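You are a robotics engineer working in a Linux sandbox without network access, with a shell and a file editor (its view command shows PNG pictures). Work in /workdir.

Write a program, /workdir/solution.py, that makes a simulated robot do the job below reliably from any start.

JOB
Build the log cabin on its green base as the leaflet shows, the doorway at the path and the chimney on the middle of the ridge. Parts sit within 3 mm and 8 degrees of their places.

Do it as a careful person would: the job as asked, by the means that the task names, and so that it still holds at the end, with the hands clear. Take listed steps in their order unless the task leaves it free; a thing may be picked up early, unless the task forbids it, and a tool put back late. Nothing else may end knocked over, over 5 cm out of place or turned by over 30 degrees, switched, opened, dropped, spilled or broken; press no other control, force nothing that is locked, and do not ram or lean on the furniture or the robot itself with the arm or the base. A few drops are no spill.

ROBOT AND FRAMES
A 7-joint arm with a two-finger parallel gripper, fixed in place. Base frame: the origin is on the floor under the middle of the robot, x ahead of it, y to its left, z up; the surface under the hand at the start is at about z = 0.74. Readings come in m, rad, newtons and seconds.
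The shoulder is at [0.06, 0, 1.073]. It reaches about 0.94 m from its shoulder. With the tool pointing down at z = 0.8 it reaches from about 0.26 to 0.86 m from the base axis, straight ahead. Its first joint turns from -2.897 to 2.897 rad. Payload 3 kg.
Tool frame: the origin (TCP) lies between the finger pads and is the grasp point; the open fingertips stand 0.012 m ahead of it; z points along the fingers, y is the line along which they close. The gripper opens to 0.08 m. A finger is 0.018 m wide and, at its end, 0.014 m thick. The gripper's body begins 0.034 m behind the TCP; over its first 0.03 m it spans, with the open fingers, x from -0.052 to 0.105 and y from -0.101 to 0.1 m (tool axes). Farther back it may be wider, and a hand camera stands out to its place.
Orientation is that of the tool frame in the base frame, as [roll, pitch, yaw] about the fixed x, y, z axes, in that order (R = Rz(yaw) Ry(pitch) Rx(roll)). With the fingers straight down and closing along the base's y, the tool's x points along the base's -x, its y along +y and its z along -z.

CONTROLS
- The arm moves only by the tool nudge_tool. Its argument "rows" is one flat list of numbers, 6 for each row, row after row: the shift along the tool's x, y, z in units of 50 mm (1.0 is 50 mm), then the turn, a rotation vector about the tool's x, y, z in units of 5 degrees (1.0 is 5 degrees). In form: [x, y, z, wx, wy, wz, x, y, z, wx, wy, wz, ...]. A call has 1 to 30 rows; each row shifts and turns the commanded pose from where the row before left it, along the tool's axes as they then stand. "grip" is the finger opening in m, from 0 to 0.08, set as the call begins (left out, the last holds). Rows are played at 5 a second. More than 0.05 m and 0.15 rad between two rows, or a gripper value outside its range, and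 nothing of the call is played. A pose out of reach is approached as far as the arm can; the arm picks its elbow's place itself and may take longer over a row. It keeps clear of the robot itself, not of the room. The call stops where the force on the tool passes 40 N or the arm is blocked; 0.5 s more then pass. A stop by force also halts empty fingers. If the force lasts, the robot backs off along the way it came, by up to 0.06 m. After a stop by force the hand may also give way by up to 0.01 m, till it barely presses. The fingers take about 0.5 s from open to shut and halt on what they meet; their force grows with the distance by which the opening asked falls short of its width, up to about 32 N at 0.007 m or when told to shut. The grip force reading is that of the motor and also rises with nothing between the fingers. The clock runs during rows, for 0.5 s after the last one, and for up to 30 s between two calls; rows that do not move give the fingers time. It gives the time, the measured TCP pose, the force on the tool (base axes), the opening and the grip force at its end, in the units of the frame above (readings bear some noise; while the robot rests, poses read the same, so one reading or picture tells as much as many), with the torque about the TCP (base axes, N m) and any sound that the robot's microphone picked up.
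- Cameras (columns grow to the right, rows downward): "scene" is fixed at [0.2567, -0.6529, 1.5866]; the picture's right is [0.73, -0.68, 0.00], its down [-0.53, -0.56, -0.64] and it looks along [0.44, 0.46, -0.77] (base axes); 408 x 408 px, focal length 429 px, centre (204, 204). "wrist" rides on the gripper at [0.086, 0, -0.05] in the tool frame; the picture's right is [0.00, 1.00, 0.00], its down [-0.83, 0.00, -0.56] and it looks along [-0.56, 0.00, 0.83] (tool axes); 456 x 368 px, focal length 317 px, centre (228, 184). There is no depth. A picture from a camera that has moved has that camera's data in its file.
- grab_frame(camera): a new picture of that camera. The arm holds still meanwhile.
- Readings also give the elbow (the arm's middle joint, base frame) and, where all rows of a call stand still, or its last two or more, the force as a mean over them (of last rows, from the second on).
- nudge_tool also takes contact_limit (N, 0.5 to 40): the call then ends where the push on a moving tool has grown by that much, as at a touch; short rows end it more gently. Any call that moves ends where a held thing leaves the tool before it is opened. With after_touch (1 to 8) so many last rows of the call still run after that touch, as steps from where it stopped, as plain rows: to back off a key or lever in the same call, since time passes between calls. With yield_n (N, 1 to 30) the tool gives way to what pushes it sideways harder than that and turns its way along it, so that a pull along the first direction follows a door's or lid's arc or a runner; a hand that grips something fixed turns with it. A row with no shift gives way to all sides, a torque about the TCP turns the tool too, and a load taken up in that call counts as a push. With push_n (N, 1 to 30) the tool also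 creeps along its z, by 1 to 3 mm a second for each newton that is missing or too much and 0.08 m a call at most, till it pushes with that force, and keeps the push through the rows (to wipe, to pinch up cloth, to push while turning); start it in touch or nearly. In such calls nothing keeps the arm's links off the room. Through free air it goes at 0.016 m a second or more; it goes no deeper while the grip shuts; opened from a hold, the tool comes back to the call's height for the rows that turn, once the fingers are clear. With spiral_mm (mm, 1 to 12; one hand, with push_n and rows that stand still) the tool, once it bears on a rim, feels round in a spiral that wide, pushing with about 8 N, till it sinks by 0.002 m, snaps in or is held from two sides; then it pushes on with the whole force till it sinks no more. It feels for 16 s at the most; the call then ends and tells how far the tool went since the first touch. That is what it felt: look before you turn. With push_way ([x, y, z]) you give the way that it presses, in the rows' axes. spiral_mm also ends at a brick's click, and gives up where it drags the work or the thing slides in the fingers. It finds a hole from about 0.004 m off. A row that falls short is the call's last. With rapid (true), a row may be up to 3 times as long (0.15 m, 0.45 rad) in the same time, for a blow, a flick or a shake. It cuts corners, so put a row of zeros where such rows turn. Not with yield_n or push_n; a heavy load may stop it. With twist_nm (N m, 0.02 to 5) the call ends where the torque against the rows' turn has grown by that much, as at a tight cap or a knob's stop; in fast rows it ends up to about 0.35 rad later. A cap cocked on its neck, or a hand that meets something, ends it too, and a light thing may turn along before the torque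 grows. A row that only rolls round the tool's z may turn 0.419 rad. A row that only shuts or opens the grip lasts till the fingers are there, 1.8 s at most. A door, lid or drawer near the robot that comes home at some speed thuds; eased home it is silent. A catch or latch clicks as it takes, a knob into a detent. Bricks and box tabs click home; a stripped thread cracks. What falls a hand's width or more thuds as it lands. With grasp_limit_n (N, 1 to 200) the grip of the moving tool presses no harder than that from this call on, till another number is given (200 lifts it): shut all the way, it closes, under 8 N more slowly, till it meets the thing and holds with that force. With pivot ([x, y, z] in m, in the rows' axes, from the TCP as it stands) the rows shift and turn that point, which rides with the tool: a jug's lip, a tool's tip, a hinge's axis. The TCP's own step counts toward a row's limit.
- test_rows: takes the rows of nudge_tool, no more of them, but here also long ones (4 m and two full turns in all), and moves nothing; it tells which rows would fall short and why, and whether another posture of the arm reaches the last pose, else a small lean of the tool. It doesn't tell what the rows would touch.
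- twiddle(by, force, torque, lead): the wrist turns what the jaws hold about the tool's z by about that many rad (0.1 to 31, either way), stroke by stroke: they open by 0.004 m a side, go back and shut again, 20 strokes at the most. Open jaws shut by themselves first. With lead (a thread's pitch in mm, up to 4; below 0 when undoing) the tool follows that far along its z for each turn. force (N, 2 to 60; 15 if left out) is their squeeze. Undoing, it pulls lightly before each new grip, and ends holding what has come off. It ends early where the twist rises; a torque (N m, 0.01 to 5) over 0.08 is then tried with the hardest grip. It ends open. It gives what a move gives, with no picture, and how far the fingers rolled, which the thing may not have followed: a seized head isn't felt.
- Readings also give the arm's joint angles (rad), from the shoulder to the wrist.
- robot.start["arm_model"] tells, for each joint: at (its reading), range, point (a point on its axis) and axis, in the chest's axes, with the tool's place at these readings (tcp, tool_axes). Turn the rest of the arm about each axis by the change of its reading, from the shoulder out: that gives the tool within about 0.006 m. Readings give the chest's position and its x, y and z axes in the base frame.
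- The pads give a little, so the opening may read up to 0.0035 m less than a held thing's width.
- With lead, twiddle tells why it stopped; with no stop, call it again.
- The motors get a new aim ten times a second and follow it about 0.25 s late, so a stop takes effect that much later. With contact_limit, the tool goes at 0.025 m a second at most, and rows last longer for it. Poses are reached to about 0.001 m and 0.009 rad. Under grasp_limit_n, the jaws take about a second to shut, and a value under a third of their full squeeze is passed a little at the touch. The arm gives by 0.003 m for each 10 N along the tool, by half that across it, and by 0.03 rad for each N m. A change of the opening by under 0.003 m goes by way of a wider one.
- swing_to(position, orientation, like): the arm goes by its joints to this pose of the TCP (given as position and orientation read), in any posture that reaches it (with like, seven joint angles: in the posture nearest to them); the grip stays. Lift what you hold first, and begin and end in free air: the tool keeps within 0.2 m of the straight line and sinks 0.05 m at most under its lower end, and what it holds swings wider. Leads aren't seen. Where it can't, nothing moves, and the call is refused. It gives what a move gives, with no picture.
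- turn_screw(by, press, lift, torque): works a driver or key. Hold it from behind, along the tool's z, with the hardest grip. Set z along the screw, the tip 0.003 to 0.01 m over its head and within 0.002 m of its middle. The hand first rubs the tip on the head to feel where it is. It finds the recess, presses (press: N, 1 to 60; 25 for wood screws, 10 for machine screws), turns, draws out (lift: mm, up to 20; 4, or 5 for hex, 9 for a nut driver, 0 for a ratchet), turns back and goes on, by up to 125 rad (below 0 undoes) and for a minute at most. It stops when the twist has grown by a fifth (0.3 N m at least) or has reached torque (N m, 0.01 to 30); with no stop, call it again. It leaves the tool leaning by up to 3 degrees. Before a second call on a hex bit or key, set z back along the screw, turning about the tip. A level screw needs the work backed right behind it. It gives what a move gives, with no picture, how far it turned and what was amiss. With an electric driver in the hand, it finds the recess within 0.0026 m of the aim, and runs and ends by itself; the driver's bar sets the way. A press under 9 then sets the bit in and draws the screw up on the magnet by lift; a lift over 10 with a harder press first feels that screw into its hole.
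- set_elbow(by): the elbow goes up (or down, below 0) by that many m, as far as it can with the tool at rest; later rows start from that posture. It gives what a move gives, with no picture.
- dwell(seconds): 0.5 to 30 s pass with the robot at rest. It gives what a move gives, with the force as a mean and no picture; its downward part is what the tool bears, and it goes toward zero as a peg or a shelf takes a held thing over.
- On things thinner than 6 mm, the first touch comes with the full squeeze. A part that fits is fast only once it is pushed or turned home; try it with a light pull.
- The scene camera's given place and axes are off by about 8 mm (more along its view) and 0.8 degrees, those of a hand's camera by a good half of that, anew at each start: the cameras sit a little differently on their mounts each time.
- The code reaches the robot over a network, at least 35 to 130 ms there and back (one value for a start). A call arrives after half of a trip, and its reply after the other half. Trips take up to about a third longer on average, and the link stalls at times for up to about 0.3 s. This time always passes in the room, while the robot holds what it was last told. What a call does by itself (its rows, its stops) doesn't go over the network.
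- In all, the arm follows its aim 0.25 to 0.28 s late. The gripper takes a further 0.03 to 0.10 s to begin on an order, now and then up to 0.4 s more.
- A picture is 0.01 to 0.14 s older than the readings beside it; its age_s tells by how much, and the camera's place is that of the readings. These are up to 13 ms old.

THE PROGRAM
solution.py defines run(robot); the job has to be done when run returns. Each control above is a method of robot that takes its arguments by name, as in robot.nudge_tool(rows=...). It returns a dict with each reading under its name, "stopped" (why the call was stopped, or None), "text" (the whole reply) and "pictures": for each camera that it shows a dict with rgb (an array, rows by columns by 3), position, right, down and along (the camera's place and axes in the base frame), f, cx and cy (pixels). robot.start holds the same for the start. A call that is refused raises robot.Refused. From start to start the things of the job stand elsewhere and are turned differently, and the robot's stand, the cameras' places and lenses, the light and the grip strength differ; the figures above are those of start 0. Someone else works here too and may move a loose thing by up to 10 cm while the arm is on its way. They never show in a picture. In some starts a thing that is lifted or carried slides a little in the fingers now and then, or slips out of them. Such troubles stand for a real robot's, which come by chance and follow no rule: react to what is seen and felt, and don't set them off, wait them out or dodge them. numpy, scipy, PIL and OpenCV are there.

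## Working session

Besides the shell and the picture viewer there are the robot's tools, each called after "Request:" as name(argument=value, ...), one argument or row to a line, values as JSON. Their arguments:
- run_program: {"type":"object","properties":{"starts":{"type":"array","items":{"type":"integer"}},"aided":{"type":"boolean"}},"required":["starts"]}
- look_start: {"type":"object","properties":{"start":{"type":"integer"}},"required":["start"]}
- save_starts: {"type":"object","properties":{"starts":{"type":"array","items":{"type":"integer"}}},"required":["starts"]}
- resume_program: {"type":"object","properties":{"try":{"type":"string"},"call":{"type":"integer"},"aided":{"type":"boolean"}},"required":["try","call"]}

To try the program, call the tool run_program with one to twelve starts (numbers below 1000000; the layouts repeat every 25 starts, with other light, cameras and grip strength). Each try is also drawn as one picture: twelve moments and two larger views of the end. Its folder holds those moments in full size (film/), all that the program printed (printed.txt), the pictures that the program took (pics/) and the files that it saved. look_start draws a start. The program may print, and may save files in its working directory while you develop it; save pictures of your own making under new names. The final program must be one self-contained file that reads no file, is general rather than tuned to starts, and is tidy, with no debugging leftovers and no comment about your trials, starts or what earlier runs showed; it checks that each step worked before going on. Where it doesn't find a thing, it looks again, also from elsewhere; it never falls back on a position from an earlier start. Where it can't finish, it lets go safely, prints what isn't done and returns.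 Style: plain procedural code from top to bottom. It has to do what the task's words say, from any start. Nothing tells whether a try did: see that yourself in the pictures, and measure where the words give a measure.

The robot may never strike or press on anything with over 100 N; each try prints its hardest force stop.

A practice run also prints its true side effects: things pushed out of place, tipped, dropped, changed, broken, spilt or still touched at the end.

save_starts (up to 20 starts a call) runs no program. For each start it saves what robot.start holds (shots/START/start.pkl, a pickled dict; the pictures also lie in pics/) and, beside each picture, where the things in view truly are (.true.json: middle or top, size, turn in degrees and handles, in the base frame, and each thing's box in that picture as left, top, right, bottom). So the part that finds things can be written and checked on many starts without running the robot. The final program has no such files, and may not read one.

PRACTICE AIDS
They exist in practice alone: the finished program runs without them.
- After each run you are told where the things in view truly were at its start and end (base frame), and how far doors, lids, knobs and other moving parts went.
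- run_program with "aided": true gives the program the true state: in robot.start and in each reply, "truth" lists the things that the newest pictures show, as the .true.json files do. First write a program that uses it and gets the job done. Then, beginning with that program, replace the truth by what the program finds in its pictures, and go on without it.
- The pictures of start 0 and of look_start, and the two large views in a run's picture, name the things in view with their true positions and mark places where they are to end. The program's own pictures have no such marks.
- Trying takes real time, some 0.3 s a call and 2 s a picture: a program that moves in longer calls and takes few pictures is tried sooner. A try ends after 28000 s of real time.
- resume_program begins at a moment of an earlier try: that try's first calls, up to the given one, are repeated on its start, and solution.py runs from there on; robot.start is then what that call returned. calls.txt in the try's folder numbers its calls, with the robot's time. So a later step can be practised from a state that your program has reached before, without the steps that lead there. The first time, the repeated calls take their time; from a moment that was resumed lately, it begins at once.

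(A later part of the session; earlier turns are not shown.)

```bash
cd /workdir; ls; wc -l src/*.py; cat build.sh
```

```text
build.sh
col.py
core.py
dv.py
ed.py
fake.py
g1.py
g2.py
g3.py
g4.py
geo.py
lg.sh
lib0.py
mont.py
off.py
pics
runs
shots
solution.py
src
start0
sv.py
tmp
x_collect.py
x_dbg.py
x_probe.py
  263 src/10_kit.py
  203 src/20_arm.py
  275 src/30_see.py
   77 src/40_base.py
  176 src/50_find.py
   50 src/55_survey.py
  179 src/60_plan.py
  202 src/70_move.py
  148 src/80_run.py
 1573 total
#!/bin/bash
# build.sh [extra files...]: joins src/[0-9]*.py (+ extras) into solution.py; without extras the log()/debug() lines are left out
cd /workdir; python3 - "$@" <<'P'
import sys,glob,re
fs=sorted(glob.glob('src/[0-9]*.py'))
code='\n\n\n'.join(open(f).read().strip('\n') for f in fs)+'\n'
clean=re.sub(r'(?m)^ +(log|debug)\(.*\n','',code)
open('core.py','w').write(clean)
open('solution.py','w').write(code+''.join('\n\n'+open(f).read() for f in sys.argv[1:]) if sys.argv[1:] else clean)
P
```

```bash
cd /workdir; cat src/10_kit.py src/20_arm.py
```

```text
"""Builds the toy log cabin on its green base, in the order of the leaflet.

Parts are found by fitting their outlines to pictures of the hand camera.
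Poses are 4 x 4 matrices. Shapes are given in mm, everything else in m and rad.
"""
from itertools import product

import cv2
import numpy as np
from scipy.optimize import linprog
from scipy.spatial.transform import Rotation

MM = 0.001
DEG = np.pi / 180


# ---------------------------------------------------------------- geometry

def shift(x=0.0, y=0.0, z=0.0):
    pose = np.eye(4)
    pose[:3, 3] = x, y, z
    return pose


def turn(x=0.0, y=0.0, z=0.0):
    pose = np.eye(4)
    pose[:3, :3] = cv2.Rodrigues(np.array([x, y, z], float))[0]
    return pose


def inverse(pose):
    back = np.eye(4)
    back[:3, :3] = pose[:3, :3].T
    back[:3, 3] = -pose[:3, 3] @ pose[:3, :3]
    return back


def apply(pose, points):
    return np.asarray(points) @ pose[:3, :3].T + pose[:3, 3]


def stepped(pose, step):
    """The pose after a shift and a turn (six numbers) in its own axes."""
    return pose @ shift(*step[:3]) @ turn(*step[3:])


def step_between(first, second):
    relative = inverse(first) @ second
    return np.r_[relative[:3, 3], Rotation.from_matrix(relative[:3, :3]).as_rotvec()]


def gap_between(first, second):
    """Distance and angle between two poses."""
    step = step_between(first, second)
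    return np.linalg.norm(step[:3]), np.linalg.norm(step[3:])


def heading(vector):
    return np.arctan2(vector[1], vector[0])


def wrap(angle, middle=0.0):
    return (angle - middle + np.pi) % (2 * np.pi) - np.pi + middle


def ramp(value, low, high):
    return np.clip((value - low) / (high - low), 0, 1)


def grid(*axes):
    return np.stack(np.meshgrid(*axes, indexing="ij"), -1).reshape(-1, len(axes))


def prism(polygon, axis, low, high, colour=None):
    """A convex solid: a polygon drawn out along one axis."""
    polygon = np.array(polygon, float)
    if cv2.contourArea(polygon.astype(np.float32), True) < 0:
        polygon = polygon[::-1]
    sides = np.roll(polygon, -1, 0) - polygon
    normals = np.insert(np.c_[sides[:, 1], -sides[:, 0]], axis, 0, 1)
    normals /= np.linalg.norm(normals, axis=1)[:, None]
    near, far = (np.insert(polygon, axis, end, 1) * MM for end in (low, high))
    along = np.eye(3)[axis]
    edges = []
    for i in range(len(polygon)):
        edges += [(near[i], far[i], normals[i - 1], normals[i]),
                  (near[i - 1], near[i], normals[i - 1], -along),
                  (far[i - 1], far[i], normals[i - 1], along)]
    planes = np.vstack([np.c_[normals, (normals * near).sum(1)],
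                        np.r_[-along, -low * MM], np.r_[along, high * MM]])
    return {"planes": planes, "edges": np.array(edges), "corners": np.vstack([near, far]),
            "colour": colour}


def box(x0, x1, y0, y1, z0, z1, colour=None):
    return prism([(y0, z0), (y1, z0), (y1, z1), (y0, z1)], 0, min(x0, x1), max(x0, x1), colour)


def outside(solid, points):
    """How far points lie outside a solid (below zero: inside)."""
    return (points @ solid["planes"][:, :3].T - solid["planes"][:, 3]).max(1)


def first_hit(solids, eye, points):
    """Where the rays from the eye meet the solids; 1 is at the points themselves."""
    first = np.full(len(points), np.inf)
    for solid in solids:
        normals, offsets = solid["planes"][:, :3], solid["planes"][:, 3]
        slope = normals @ (points - eye).T + 1e-15
        meet = (offsets - normals @ eye)[:, None] / slope
        enter = np.where(slope < 0, meet, 0).max(0)
        leave = np.where(slope > 0, meet, np.inf).min(0)
        first = np.where(enter < leave, np.minimum(first, enter), first)
    return first


# ---------------------------------------------------------------- the kit

COURSE = 9.7        # rise from one layer of logs to the next
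HALF_LONG = 71      # from the cabin's middle to an end wall
HALF_WIDE = 40      # from the cabin's middle to a side wall
LAWN = 24           # height of the base
BOARD = 8.8         # height of the boards that the parts are laid out on
APEX = 42.6         # height of a gable
EAVE = 58.4         # from a gable's middle to the lip that holds the roof
RIDGE = 101.9       # from the lawn to where the undersides of the roof meet
SLOPE = 30.4 * DEG


def rounded(half, bottom, top, radius):
    """Cross-section of a log."""
    centres = [(half - radius, top - radius), (radius - half, top - radius),
               (radius - half, bottom + radius), (half - radius, bottom + radius)]
    return np.array([(y + radius * np.cos(a), z + radius * np.sin(a))
                     for k, (y, z) in enumerate(centres)
                     for a in (k + np.linspace(0, 1, 4)) * np.pi / 2])


def log_solids(half, notches, y=0, sill=False):
    section = rounded(7.2, -9.55, 9.55, 2.8)
    if sill:
        section = np.vstack([section[:8], [(-7.2, 0), (7.2, 0)]])
    cuts = [0.5 - half] + [x + side for x in notches for side in (-8.5, 8.5)] + [half - 0.5]
    thick = [prism(section + (y, 0), 0, a, b, "wood") for a, b in zip(cuts[::2], cuts[1::2])]
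    return thick + [box(a, b, y - 7.2, y + 7.2, 0 if sill else -4.5, 4.5, "wood")
                    for a, b in zip(cuts[1::2], cuts[2::2])]


def gable_solids():
    def top(x):
        return x, APEX - abs(x) * np.tan(SLOPE)

    wing = [[(31.8, 4.7), (48.4, 4.7), top(48.4), top(31.8)],
            [(48.4, 0), (EAVE, 0), top(EAVE), top(48.4)],
            [(EAVE, 0), (65.8, 0), (65.8, 9.5), (60.4, 12.6), top(EAVE)]]
    polygons = [[(-31.8, 0), (31.8, 0), top(31.8), top(0), top(-31.8)]]
    polygons += [np.array(polygon) * (side, 1) for polygon in wing for side in (-1, 1)]
    return [prism(np.array(polygon) - (0, APEX / 2), 1, -7.1, 7.1, "red") for polygon in polygons]


def make_shape(solids, hull, flips):
    """Solids with points along their edges, a coarser hull, and the half turns that keep them alike."""
    samples, colours = [], []
    for solid in solids:
        for start, end, normal_a, normal_b in solid["edges"]:
            length = np.linalg.norm(end - start)
            count = int(np.clip(round(length / (2 * MM)), 1, 8 + length / (6 * MM)))
            points = start + (end - start) * (np.arange(count)[:, None] + 0.5) / count
            for other in solids:
                if other is not solid:
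                    points = points[outside(other, points) > (0.1 * MM if other["colour"] == solid["colour"] else -0.1 * MM)]
            samples += [(point, (end - start) / length, normal_a, normal_b) for point in points]
            colours += [solid["colour"]] * len(points)
    corners = np.vstack([solid["corners"] for solid in hull])
    return {"solids": solids, "hull": hull, "samples": np.array(samples),
            "colours": np.array(colours), "corners": corners,
            "radius": np.linalg.norm(corners, axis=1).max(),
            "alike": [np.eye(4)] + [turn(*np.pi * np.eye(3)[axis]) for axis in flips]}


def log_shape(half, notches):
    return make_shape(log_solids(half, notches), [box(-half, half, -7, 7, -9.5, 9.5)], (0, 1, 2))


# Each part has its origin in the middle, x along its length (the chimney: along its groove)
# and z up. The base has it on the lawn under the cabin's middle, with the path towards -x,
# the leaflet in the middle of its foot, with x pointing away from the reader, and the
# workbench that stands to the right of the table has it on the table's edge.
SHAPES = {
    "side log": log_shape(90, (-HALF_LONG, HALF_LONG)),
    "end log": log_shape(59, (-HALF_WIDE, HALF_WIDE)),
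    "door log": log_shape(21, (0,)),
    "gable": make_shape(
        gable_solids(),
        [prism([(-66, -21.3), (66, -21.3), (66, -10), (0, 21.3), (-66, -10)], 1, -7, 7)], (2,)),
    "roof panel": make_shape(
        [box(-101.7, 101.7, -32.3, 32.3, -5.5, -1.5, "green"),
         prism(rounded(6.4, -1.5, 11.6, 2.9), 0, -94.6, 94.6, "wood"),
         box(50, 61, -17.5, 17.5, -11.5, -5.5, "wood"),
         box(-61, -50, -17.5, 17.5, -11.5, -5.5, "wood")],
        [box(-102, 102, -32.5, 32.5, -5.5, -1.5), box(-95, 95, -6.5, 6.5, -1.5, 11.5),
         box(-61, 61, -17.5, 17.5, -11.5, -5.5)], (2,)),
    "chimney": make_shape(
        [box(-13.4, 13.4, -15.1, 15.1, 16.7, 21.5, "grey")]
        + [prism([(0, -13.4), (y, -21.5), (y, 16.7), (0, 16.7)], 0, -11.9, 11.9, "grey")
           for y in (-13.9, 13.9)],
        [box(-13.5, 13.5, -15.2, 15.2, 16.7, 21.5), box(-12, 12, -14, 14, -21.5, 16.7)], (2,)),
    "base": make_shape(
        [box(-149, 119.2, -84.2, 84.2, -LAWN, 0, "lawn"), box(-148.5, -79, -17, 17, -1, 0.2, "path")]
        + log_solids(90, (-HALF_LONG, HALF_LONG), -HALF_WIDE, sill=True)
        + log_solids(90, (-HALF_LONG, HALF_LONG), HALF_WIDE, sill=True),
        [box(-150, 120, -85, 85, -LAWN, 0), box(-90, 90, -47, -33, 0, 9.5),
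         box(-90, 90, 33, 47, 0, 9.5)], ()),
    "leaflet": make_shape(
        [prism([(0, 0), (2, 0), (150, 259), (148, 260)], 1, -210, 210, "paper")],
        [prism([(0, 0), (190, 0), (152, 260), (148, 260)], 1, -210, 210)], ()),
    "site": make_shape([], [box(-92, 92, -62, 62, 0, 150)], ()),
    "workbench": make_shape([], [box(-900, 400, -600, -2, -20, 136), box(-900, 400, -600, -50, 0, 700)], ()),
}

# The ways in which a part may lie, the upright one first.
UPRIGHT, ON_SIDE, ON_END = np.eye(4), turn(x=np.pi / 2), turn(y=np.pi / 2)
LIES = {
    "side log": [UPRIGHT, ON_SIDE],
    "end log": [UPRIGHT, ON_SIDE],
    "door log": [UPRIGHT, ON_SIDE, ON_END],
    "gable": [turn(x=angle * DEG) for angle in (0, 35, -35, 90, -90)],
    "roof panel": [turn(x=angle * DEG) for angle in (0, 156, -156)],
    "chimney": [UPRIGHT, turn(x=np.pi), turn(x=88 * DEG), turn(y=88 * DEG)],
}


def make_thing(kind, pose):
    return {"kind": kind, "shape": SHAPES[kind], "pose": pose, "moves": 0}


def hulls(things):
    return [(thing["shape"]["hull"], thing["pose"]) for thing in things]


def building_steps():
    """The leaflet's steps: each part with its pose on the base."""
    def across(x, y, z):
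        return shift(x * MM, y * MM, z * MM) @ turn(z=np.pi / 2)

    steps = []
    for layer in (1, 3, 5):
        z = layer * COURSE
        if layer < 5:
            steps += [("door log", across(-HALF_LONG, y, z)) for y in (-HALF_WIDE, HALF_WIDE)]
        else:
            steps += [("end log", across(-HALF_LONG, 0, z))]
        steps += [("end log", across(HALF_LONG, 0, z))]
        steps += [("side log", shift(0, y * MM, (z + COURSE) * MM)) for y in (-HALF_WIDE, HALF_WIDE)]
    steps += [("gable", across(x, 0, 6 * COURSE + APEX / 2)) for x in (HALF_LONG, -HALF_LONG)]
    ridge = shift(z=RIDGE * MM)
    down_slope = EAVE / np.cos(SLOPE) - 32.3
    steps += [("roof panel", ridge @ turn(x=-side * SLOPE) @ shift(0, side * down_slope * MM, 5.5 * MM))
              for side in (1, -1)]
    return steps + [("chimney", ridge @ shift(z=(4 / np.cos(SLOPE) + 13.4) * MM))]


STEPS = building_steps()
# ---------------------------------------------------------------- the arm

DOWN = np.diag([-1.0, 1.0, -1.0, 1.0])
TIP = 12 * MM       # from the grasp point to the fingertips
WIDE_OPEN = 0.08


def hand_body_points():
    """Points on the palm, the cameras and the wrist, in the tool frame."""
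    palm = [(x, y, min(-34, 11 - abs(y) / 2)) for x in (-20, 0, 20) for y in np.linspace(-101, 101, 21)]
    flanks = grid((-30, 30), np.linspace(-103, 103, 9), (-60, -85, -112))
    camera = [(x, y, z) for x, z in ((35, -34), (52, -34), (70, -36), (88, -44), (106, -59), (106, -88))
              for y in (-16, 0, 16)]
    bracket = [(x, y, z) for x, z in ((-36, -36), (-53, -45), (-53, -70)) for y in (-36, -18, 0, 18, 36)]
    wrist = [(55 * np.cos(a), 55 * np.sin(a), z)
             for a in np.arange(12) * np.pi / 6 for z in (-130, -180, -230, -290)]
    return np.vstack([palm, flanks, camera, bracket, wrist]) * MM


HAND_BODY = hand_body_points()
FINGER_GRID = grid((-9, -3, 3, 9), (0, 0.5, 1), (12, 6, 0, -10, -22)) * (MM, 1, MM)


def finger_points(opening):
    points = FINGER_GRID.copy()
    points[:, 1] = opening / 2 + points[:, 1] * (14 * MM + 0.26 * (TIP - points[:, 2]))
    return np.vstack([points, points * (1, -1, 1)])


def finger_solids(opening):
    """The fingers, a little enlarged, for masking them out of pictures."""
    inner = opening / MM / 2 - 0.8
    section = np.array([(inner, 13.5), (inner + 16, 13.5), (inner + 22, -6), (inner + 40, -40), (inner, -40)])
    return [prism(section * (side, 1), 0, -11.5, 11.5) for side in (-1, 1)]


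def tool_pose(reading):
    pose = shift(*reading["position"])
    pose[:3, :3] = Rotation.from_euler("xyz", reading["orientation"]).as_matrix()
    return pose


def arm_posture(world, pose):
    """Distance from shoulder to wrist, and the hand's turn away from the arm's plane."""
    along = pose[:3, 2]
    arm = pose[:3, 3] - 0.207 * along - world["shoulder"]
    out = arm - (arm @ along) * along
    stretch = np.hypot(np.linalg.norm(out) - 0.088, arm @ along)
    return stretch, wrap(np.arctan2(-out @ pose[:3, 1], -out @ pose[:3, 0]), 45 * DEG)


def reachable(world, pose):
    stretch, twist = arm_posture(world, pose)
    outward = pose[:2, 2] @ pose[:2, 3] / np.linalg.norm(pose[:2, 3])
    return 0.235 < stretch < 0.708 and -104 * DEG < twist < 194 * DEG and outward > -0.55


def clearance(world, points, ignore=None):
    """Least distance from points to the table, the walls and the things around."""
    least = points[:, 2].min() - world["table"]
    in_room = apply(inverse(world["leaflet"]["pose"]), points)
    least = min(least, 0.53 - in_room[:, 1].max(), 0.2 - in_room[:, 0].max())
    low, high = points.min(0), points.max(0)
    for thing in [world["workbench"], world["leaflet"], world["base"]] + world["boards"] + world["loose"] + world["built"]:
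        shape = thing["shape"]
        corners = apply(thing["pose"], shape["corners"])
        if thing is not ignore and max((corners.min(0) - high).max(), (low - corners.max(0)).max()) < least:
            local = apply(inverse(thing["pose"]), points)
            least = min([least] + [outside(solid, local).min() for solid in shape["hull"]])
    return least


def hand_points(world, opening):
    """Points on the hand and on the part that it holds, in the tool frame."""
    points = [HAND_BODY, finger_points(opening)]
    if world["held"]:
        points.append(apply(world["hold"], world["held"]["shape"]["samples"][::5, 0]))
    return np.vstack(points)


def play(world, path, **options):
    """Moves the tool through the poses, one a row. Tells whether it went all the way."""
    for first in range(0, len(path), 30):
        poses = [world["aim"]] + path[first:first + 30]
        steps = np.array([step_between(a, b) for a, b in zip(poses, poses[1:])])
        rows = steps / np.repeat([0.05, 5 * DEG], 3)
        reading = world["robot"].nudge_tool(rows=rows.round(6).ravel().tolist(), **options)
        world.update(reading=reading, tool=tool_pose(reading), aim=poses[-1])
        distance, angle = gap_between(world["tool"], world["aim"])
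        if reading["stopped"] or distance > 8 * MM or angle > 3 * DEG:
            world["aim"] = world["tool"]
            return False
    return True


def straight(start, goal, pace=0.03):
    """Poses along a straight line, at most one pace apart."""
    step = step_between(start, goal)
    count = int(max(np.linalg.norm(step[:3]) / pace, np.linalg.norm(step[3:]) / 0.1)) + 1
    return [stepped(start, step * (k + 1) / count) for k in range(count)]


def polar(pose):
    """A tool pose as bearing, radius, height, turn about the vertical and lean (two numbers)."""
    lean = np.cross((0, 0, -1), pose[:3, 2])
    lean *= np.arccos(np.clip(-pose[2, 2], -1, 1)) / max(np.linalg.norm(lean), 1e-9)
    bearing = heading(pose[:3, 3])
    yaw = wrap(heading(-(turn(*-lean) @ pose)[:3, 0]), bearing + 45 * DEG)
    return np.array([bearing, np.hypot(*pose[:2, 3]), pose[2, 3], yaw, lean[0], lean[1]])


def sweep(start, goal):
    """Poses on an arc round the robot that turns the wrist the way its joint allows."""
    first, change = polar(start), polar(goal) - polar(start)
    way = np.linalg.norm([change[0] * (first[1] + max(change[1], 0)), change[1], change[2]])
    count = int(max(way / 0.045, (abs(change[3]) + np.linalg.norm(change[4:])) / 0.14)) + 1
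    path = []
    for k in range(count):
        bearing, radius, z, yaw, lean_x, lean_y = first + change * (k + 1) / count
        path.append(shift(radius * np.cos(bearing), radius * np.sin(bearing), z)
                    @ turn(lean_x, lean_y) @ turn(z=yaw) @ DOWN)
    return path


def drawn_in(world, pose):
    """The pose, moved towards or away from the robot as far as the arm's length asks for."""
    outward = pose[:2, 3] / np.linalg.norm(pose[:2, 3])
    for _ in range(60):
        stretch = arm_posture(world, pose)[0]
        if 0.23 < stretch < 0.711:
            break
        pose = shift(*outward * np.sign(0.5 - stretch) * 3 * MM) @ pose
    return pose


def route(world, goal, opening):
    """The lowest way to the goal that keeps the hand and its load clear."""
    start = world["aim"]
    points = hand_points(world, max(opening, world["reading"]["gripper_width"]))
    floor = world["table"] + (22 if world["held"] else 44) * MM
    best, best_room = None, -np.inf
    for height in start[2, 3] + np.arange(0, 0.3, 0.015):
        up, over = (drawn_in(world, shift(z=max(0, height - pose[2, 3])) @ pose) for pose in (start, goal))
        across = [drawn_in(world, pose) for pose in sweep(up, over)]
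        checks = [apply(pose, points) for a, b in zip([up] + across, across) for pose in straight(a, b, 0.016)]
        room = min(min(clearance(world, check), check[:, 2].min() - floor) for check in checks)
        if room > best_room + MM:
            best, best_room = straight(start, up) + [up] + across + [over] + straight(over, goal), room
        if room > 14 * MM:
            break
    return best


def unwind(world):
    """Brings the arm, high over the table, back into a posture with the elbow up."""
    bearing = heading(world["base"]["pose"][:3, 3])
    rest = turn(z=bearing) @ shift(0.5, 0, world["table"] + 0.38) @ DOWN
    if not play(world, route(world, rest, 0)):
        slide(world, (0, 0, rest[2, 3] - world["tool"][2, 3]), 0.03)
    if world["tool"][2, 3] > rest[2, 3] - 0.1:
        try:
            reading = world["robot"].swing_to(
                position=rest[:3, 3].tolist(), orientation=Rotation.from_matrix(rest[:3, :3]).as_euler("xyz").tolist(),
                like=[bearing, 0, 0, 2.2, 0, 1.2, -0.8])
            world.update(reading=reading, tool=tool_pose(reading), aim=tool_pose(reading))
        except world["robot"].Refused:
            log("   REFUSED swing", np.array(world["reading"]["joint angles"]))
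            print("The arm keeps its posture.")
    log("   unwound", np.array(world["reading"]["joint angles"]), quiet=abs(world["reading"]["joint angles"][2]) < 0.9)


def travel(world, goal, **options):
    """Goes to the goal, unwinding the arm where that is needed. Tells whether it got there."""
    if not world["held"] and abs(world["reading"]["joint angles"][0] - heading(world["tool"][:3, 3])) > 1.5:
        unwind(world)
    if play(world, route(world, goal, options.get("grip", 0)), **options):
        return True
    log("   SHORT", np.array(world["reading"]["joint angles"]), world["tool"][:3, 3] / MM, np.array(arm_posture(world, world["tool"])), world["reading"]["text"][-150:].replace("\n", " "))
    if world["reading"]["stopped"]:
        return False
    unwind(world)
    return play(world, route(world, goal, options.get("grip", 0)), **options)


def steer(world, goal, points, tolerance):
    """Corrects the aim until these points of the tool frame stand where the goal puts them."""
    for _ in range(8):
        errors = (apply(world["tool"], points) - apply(goal, points)) * (1, 1, 0.5)
        if np.linalg.norm(errors, axis=1).max() < tolerance:
            break
        if not play(world, [stepped(world["aim"], 0.6 * step_between(world["tool"], goal))]):
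            return False
    return True


def slide(world, way, pace, **options):
    """Shifts the aim in a straight line."""
    return play(world, straight(world["aim"], shift(*way) @ world["aim"], pace), **options)


def set_grip(world, opening):
    play(world, [world["aim"]] * 4, grip=opening)
    return world["reading"]["gripper_width"]
```

```bash
cd /workdir; cat src/60_plan.py
```

```text
# ---------------------------------------------------------------- choosing the next move

HOVER = 50 * MM     # the hand takes its close look from this far back
BY_ENDS = turn(z=np.pi / 2)


def lean(pose):
    """Angle between the fingers and straight down."""
    return np.arccos(np.clip(-pose[2, 2], -1, 1))


def both_ways(*angles):
    return sorted({sign * angle for angle in angles for sign in (1, -1)})


def along(*offsets, z=0):
    return [(x, 0, z) for x in offsets]


SQUARE = [(pitch, 0) for pitch in both_ways(0, 10, 20, 30, 40, 45, 50)]
ASKEW = list(product(both_ways(0, 20, 30), both_ways(8, 15, 21)))
STEEP = [(pitch, 0) for pitch in both_ways(60, 90, 125, 135, 180)]


def grasps(kind, frame, width, centres, depths, leans, cost=0):
    """Tool poses on a part. The fingers close along the frame's y; the first centre and depth are the best.

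    A grasp is steady enough to build with if it is square, nearly upright, and shows the camera the part's end.
    """
    found = []
    for centre, depth, (pitch, roll) in product(centres, depths, leans):
        pinch = shift(*np.array(centre) * MM) @ frame @ turn(y=pitch * DEG) @ shift(z=depth * MM - TIP) @ DOWN
        pose = pinch @ turn(x=roll * DEG) @ shift(z=-TIP)
        x, _, z = apply(inverse(pose), SHAPES[kind]["corners"]).T
        if min(outside(solid, apply(pose, HAND_BODY)).min() for solid in SHAPES[kind]["hull"]) > 10 * MM:
            found.append({"pose": pose, "square": pinch @ shift(z=-TIP), "width": width * MM,
                          "slack": 0.25 * abs(roll) * MM,
                          "steady": cost == roll == 0 and lean(pose) < 21 * DEG and (x + 0.07 * z).max() < 78 * MM,
                          "cost": cost + np.linalg.norm(np.subtract(centre, centres[0])) / 25
                          + abs(depth - depths[0]) / 4 + abs(pitch) / 15 + abs(roll) / 5})
    return found


GRASPS = {
    "side log": grasps("side log", UPRIGHT, 14, along(-20, -35, -50, 0, 20, 50, 80), (6, 9, 12, 14.5), SQUARE + ASKEW)
    + grasps("side log", ON_SIDE, 19, along(-20, -50, 0, 20, 50), (8, 11, 14.5), SQUARE + ASKEW),
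    "end log": grasps("end log", UPRIGHT, 14, along(0, -10, 10, -20, 20, -50, 50), (6, 9, 12, 14.5), SQUARE + ASKEW)
    + grasps("end log", ON_SIDE, 19, along(0, -10, 10, -20, 20), (8, 11, 14.5), SQUARE + ASKEW),
    "door log": grasps("door log", BY_ENDS, 42, along(0), (6, 8, 11, 14.5), SQUARE + STEEP)
    + grasps("door log", UPRIGHT, 14, along(0, -14, 14), (6, 9, 12), SQUARE + ASKEW + STEEP, cost=2)
    + grasps("door log", ON_SIDE, 19, along(-14, 14), (8, 11), SQUARE + ASKEW, cost=4),
    "gable": grasps("gable", UPRIGHT, 14, along(0) + along(-20, 20, z=-6) + along(-40, 40, z=-10), (7, 12, 17),
                    SQUARE + ASKEW),
    "roof panel": grasps("roof panel", UPRIGHT, 13, along(-28, -45, 0, 25, 50, -70, 70, z=5), (7, 9.5, 12, 14),
                         SQUARE + ASKEW),
    "chimney": grasps("chimney", BY_ENDS, 27, along(0, z=14), (3, 7), SQUARE + ASKEW + STEEP)
    + grasps("chimney", UPRIGHT, 30, along(0, z=14), (3, 7), SQUARE + ASKEW + STEEP)
    + grasps("chimney", BY_ENDS, 24, along(0, z=-10), (5, 8), STEEP, cost=1)
    + grasps("chimney", UPRIGHT, 28, along(0, z=-14), (5, 8), STEEP, cost=1),
}

# The ways to set a part down for a better grasp, the most helpful first. From a slight tilt it rights itself.
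HELPFUL_LIES = {
    "side log": [UPRIGHT, ON_END, ON_SIDE],
    "end log": [UPRIGHT, ON_END, ON_SIDE],
    "door log": [UPRIGHT, turn(x=15 * DEG), ON_SIDE, ON_END],
    "gable": [UPRIGHT],
    "roof panel": [UPRIGHT],
    "chimney": [UPRIGHT, turn(x=10 * DEG), turn(y=10 * DEG), ON_SIDE, ON_END, turn(x=np.pi)],
}


def hand_fits(world, pose, opening, part):
    """Whether the hand can come to this pose and leave it again, and has not failed there before."""
    way = [pose @ shift(z=-back) for back in (0, HOVER / 2, HOVER)]
    return (all(reachable(world, step) for step in way)
            and all(clearance(world, apply(step, finger_points(opening)), part) > 1.4 * MM
                    and clearance(world, apply(step, HAND_BODY), part) > 4 * MM for step in way)
            and all(abs(apply(pose, HAND_BODY) - apply(failed, HAND_BODY)).max() > 8 * MM for failed in world["failed"]))


def best_access(world, part, poses, grasp, gaps):
    """The easiest way to have the grasp on the part at one of the poses: cost, pose and opening."""
    options = [(np.inf, None, None)]
    for pose in (pose @ alike for pose in poses for alike in part["shape"]["alike"]):
        if lean(pose @ grasp["pose"]) < 58 * DEG:
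            stretch, twist = arm_posture(world, pose @ grasp["pose"])
            cost = ramp(stretch, 0.67, 0.71) + ramp(abs(twist - 45 * DEG), 90 * DEG, 150 * DEG)
            for rank, opening in enumerate(grasp["width"] + grasp["slack"] + np.array(gaps) * MM):
                if cost + 0.5 * rank < options[-1][0] and hand_fits(world, pose @ grasp["pose"], opening, part):
                    options.append((cost + 0.5 * rank, pose, opening))
    return options[-1]


def best_move(world, parts, goals, choices):
    """The easiest way to bring one of the parts to one of the goals with one of the grasps, or None."""
    best, least = None, np.inf
    for grasp in sorted(choices, key=lambda grasp: grasp["cost"]):
        if grasp["cost"] >= least:
            break
        for part in parts:
            taking, start, opening = best_access(world, part, [part["pose"]], grasp, (4,) if grasp["slack"] else (20, 12, 7))
            if grasp["cost"] + taking < least:
                leaving, goal, _ = best_access(world, part, goals, grasp, (4,) if grasp["slack"] else (8,))
                if grasp["cost"] + taking + leaving < least:
                    least = grasp["cost"] + taking + leaving
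                    best = {"part": part, "grasp": grasp, "start": start, "opening": opening, "goal": goal, "final": False}
    return best


def free_spots(world, part):
    """Level places with room for the part and the hand, the best first."""
    spots = apply(world["leaflet"]["pose"], grid(np.arange(-0.48, -0.1, 0.02), np.arange(-0.4, 0.38, 0.02), (0,)))
    spots[:, 2] = ground(world, spots)
    others = np.vstack([apply(thing["pose"], thing["shape"]["samples"][::9, 0])
                        for thing in [world["base"]] + world["loose"] if thing is not part])
    room = np.linalg.norm(spots[:, None, :2] - others[:, :2], axis=2).min(1) - part["shape"]["radius"]
    room = np.minimum(room, 0.08)
    for angle in np.arange(12) * np.pi / 6:
        rim = spots + apply(turn(z=angle), (part["shape"]["radius"] + 8 * MM, 0, 0))
        room[abs(ground(world, rim) - spots[:, 2]) > MM] -= 0.02
    costs = (0.08 * np.linalg.norm(spots - part["pose"][:3, 3], axis=1) - room
             + 0.3 * np.maximum(abs(np.linalg.norm(spots[:, :2], axis=1) - 0.58) - 0.08, 0))
    chosen = []
    for spot in spots[np.argsort(costs)]:
        if len(chosen) < 3 and all(np.linalg.norm(spot - other) > 0.08 for other in chosen):
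            chosen.append(spot)
    return chosen


def spare_poses(world, part, lie):
    """The part in this lie on the free spots, turned every way, the least turned first."""
    rise = -apply(lie, part["shape"]["corners"])[:, 2].min()
    yaws = heading(part["pose"][:3, 0]) + np.array([0, 30, -30, 60, -60, 90, -90, 120, -120, 150, -150, 180]) * DEG
    return [shift(*spot + (0, 0, rise)) @ turn(z=yaw) @ lie for spot in free_spots(world, part) for yaw in yaws]


def plan_aside(world, part):
    """A move that brings the part to a free spot, lying better than it does or at least as well, or None."""
    for lie in HELPFUL_LIES[part["kind"]]:
        same = any((part["pose"] @ alike)[2, :3] @ lie[2, :3] > 0.9 for alike in part["shape"]["alike"])
        if same and part["moves"] > 2:
            return None
        move = best_move(world, [part], spare_poses(world, part, lie), GRASPS[part["kind"]])
        if move or same:
            return move
    return None


def distance_between(first, second, lift=0.0):
    """Least distance from the first thing, lifted by so much, to the second."""
    points = apply(inverse(second["pose"]) @ shift(z=lift) @ first["pose"], first["shape"]["samples"][:, 0])
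    return min(outside(solid, points).min() for solid in second["shape"]["hull"])


def uncovered(world, parts):
    """Those of the parts that have no loose part lying on them."""
    return [part for part in parts
            if all(distance_between(part, other, 10 * MM) > -3 * MM for other in world["loose"] if other is not part)]


def plan_move(world):
    """The next move: the next part to its place, or else one that makes room for that. None if there is none."""
    kind, place = STEPS[len(world["built"])]
    site = make_thing("site", world["base"]["pose"])
    in_the_way = [part for part in world["loose"] if distance_between(part, site) < 0]
    wanted = in_the_way or [part for part in world["loose"] if part["kind"] == kind]
    if len(in_the_way) < 2 and all(part["kind"] == kind for part in wanted):
        steady = [grasp for grasp in GRASPS[kind] if grasp["steady"]]
        move = best_move(world, uncovered(world, wanted), [world["base"]["pose"] @ place], steady)
        if move:
            return dict(move, final=True)
    crowding = [part for part in world["loose"]
                if part["moves"] == 0 and any(part is not other and distance_between(part, other) < 30 * MM for other in wanted)]
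    for part in uncovered(world, wanted + crowding + (world["built"][-1:] if in_the_way else [])):
        move = plan_aside(world, part)
        if move:
            return move
    return None
```

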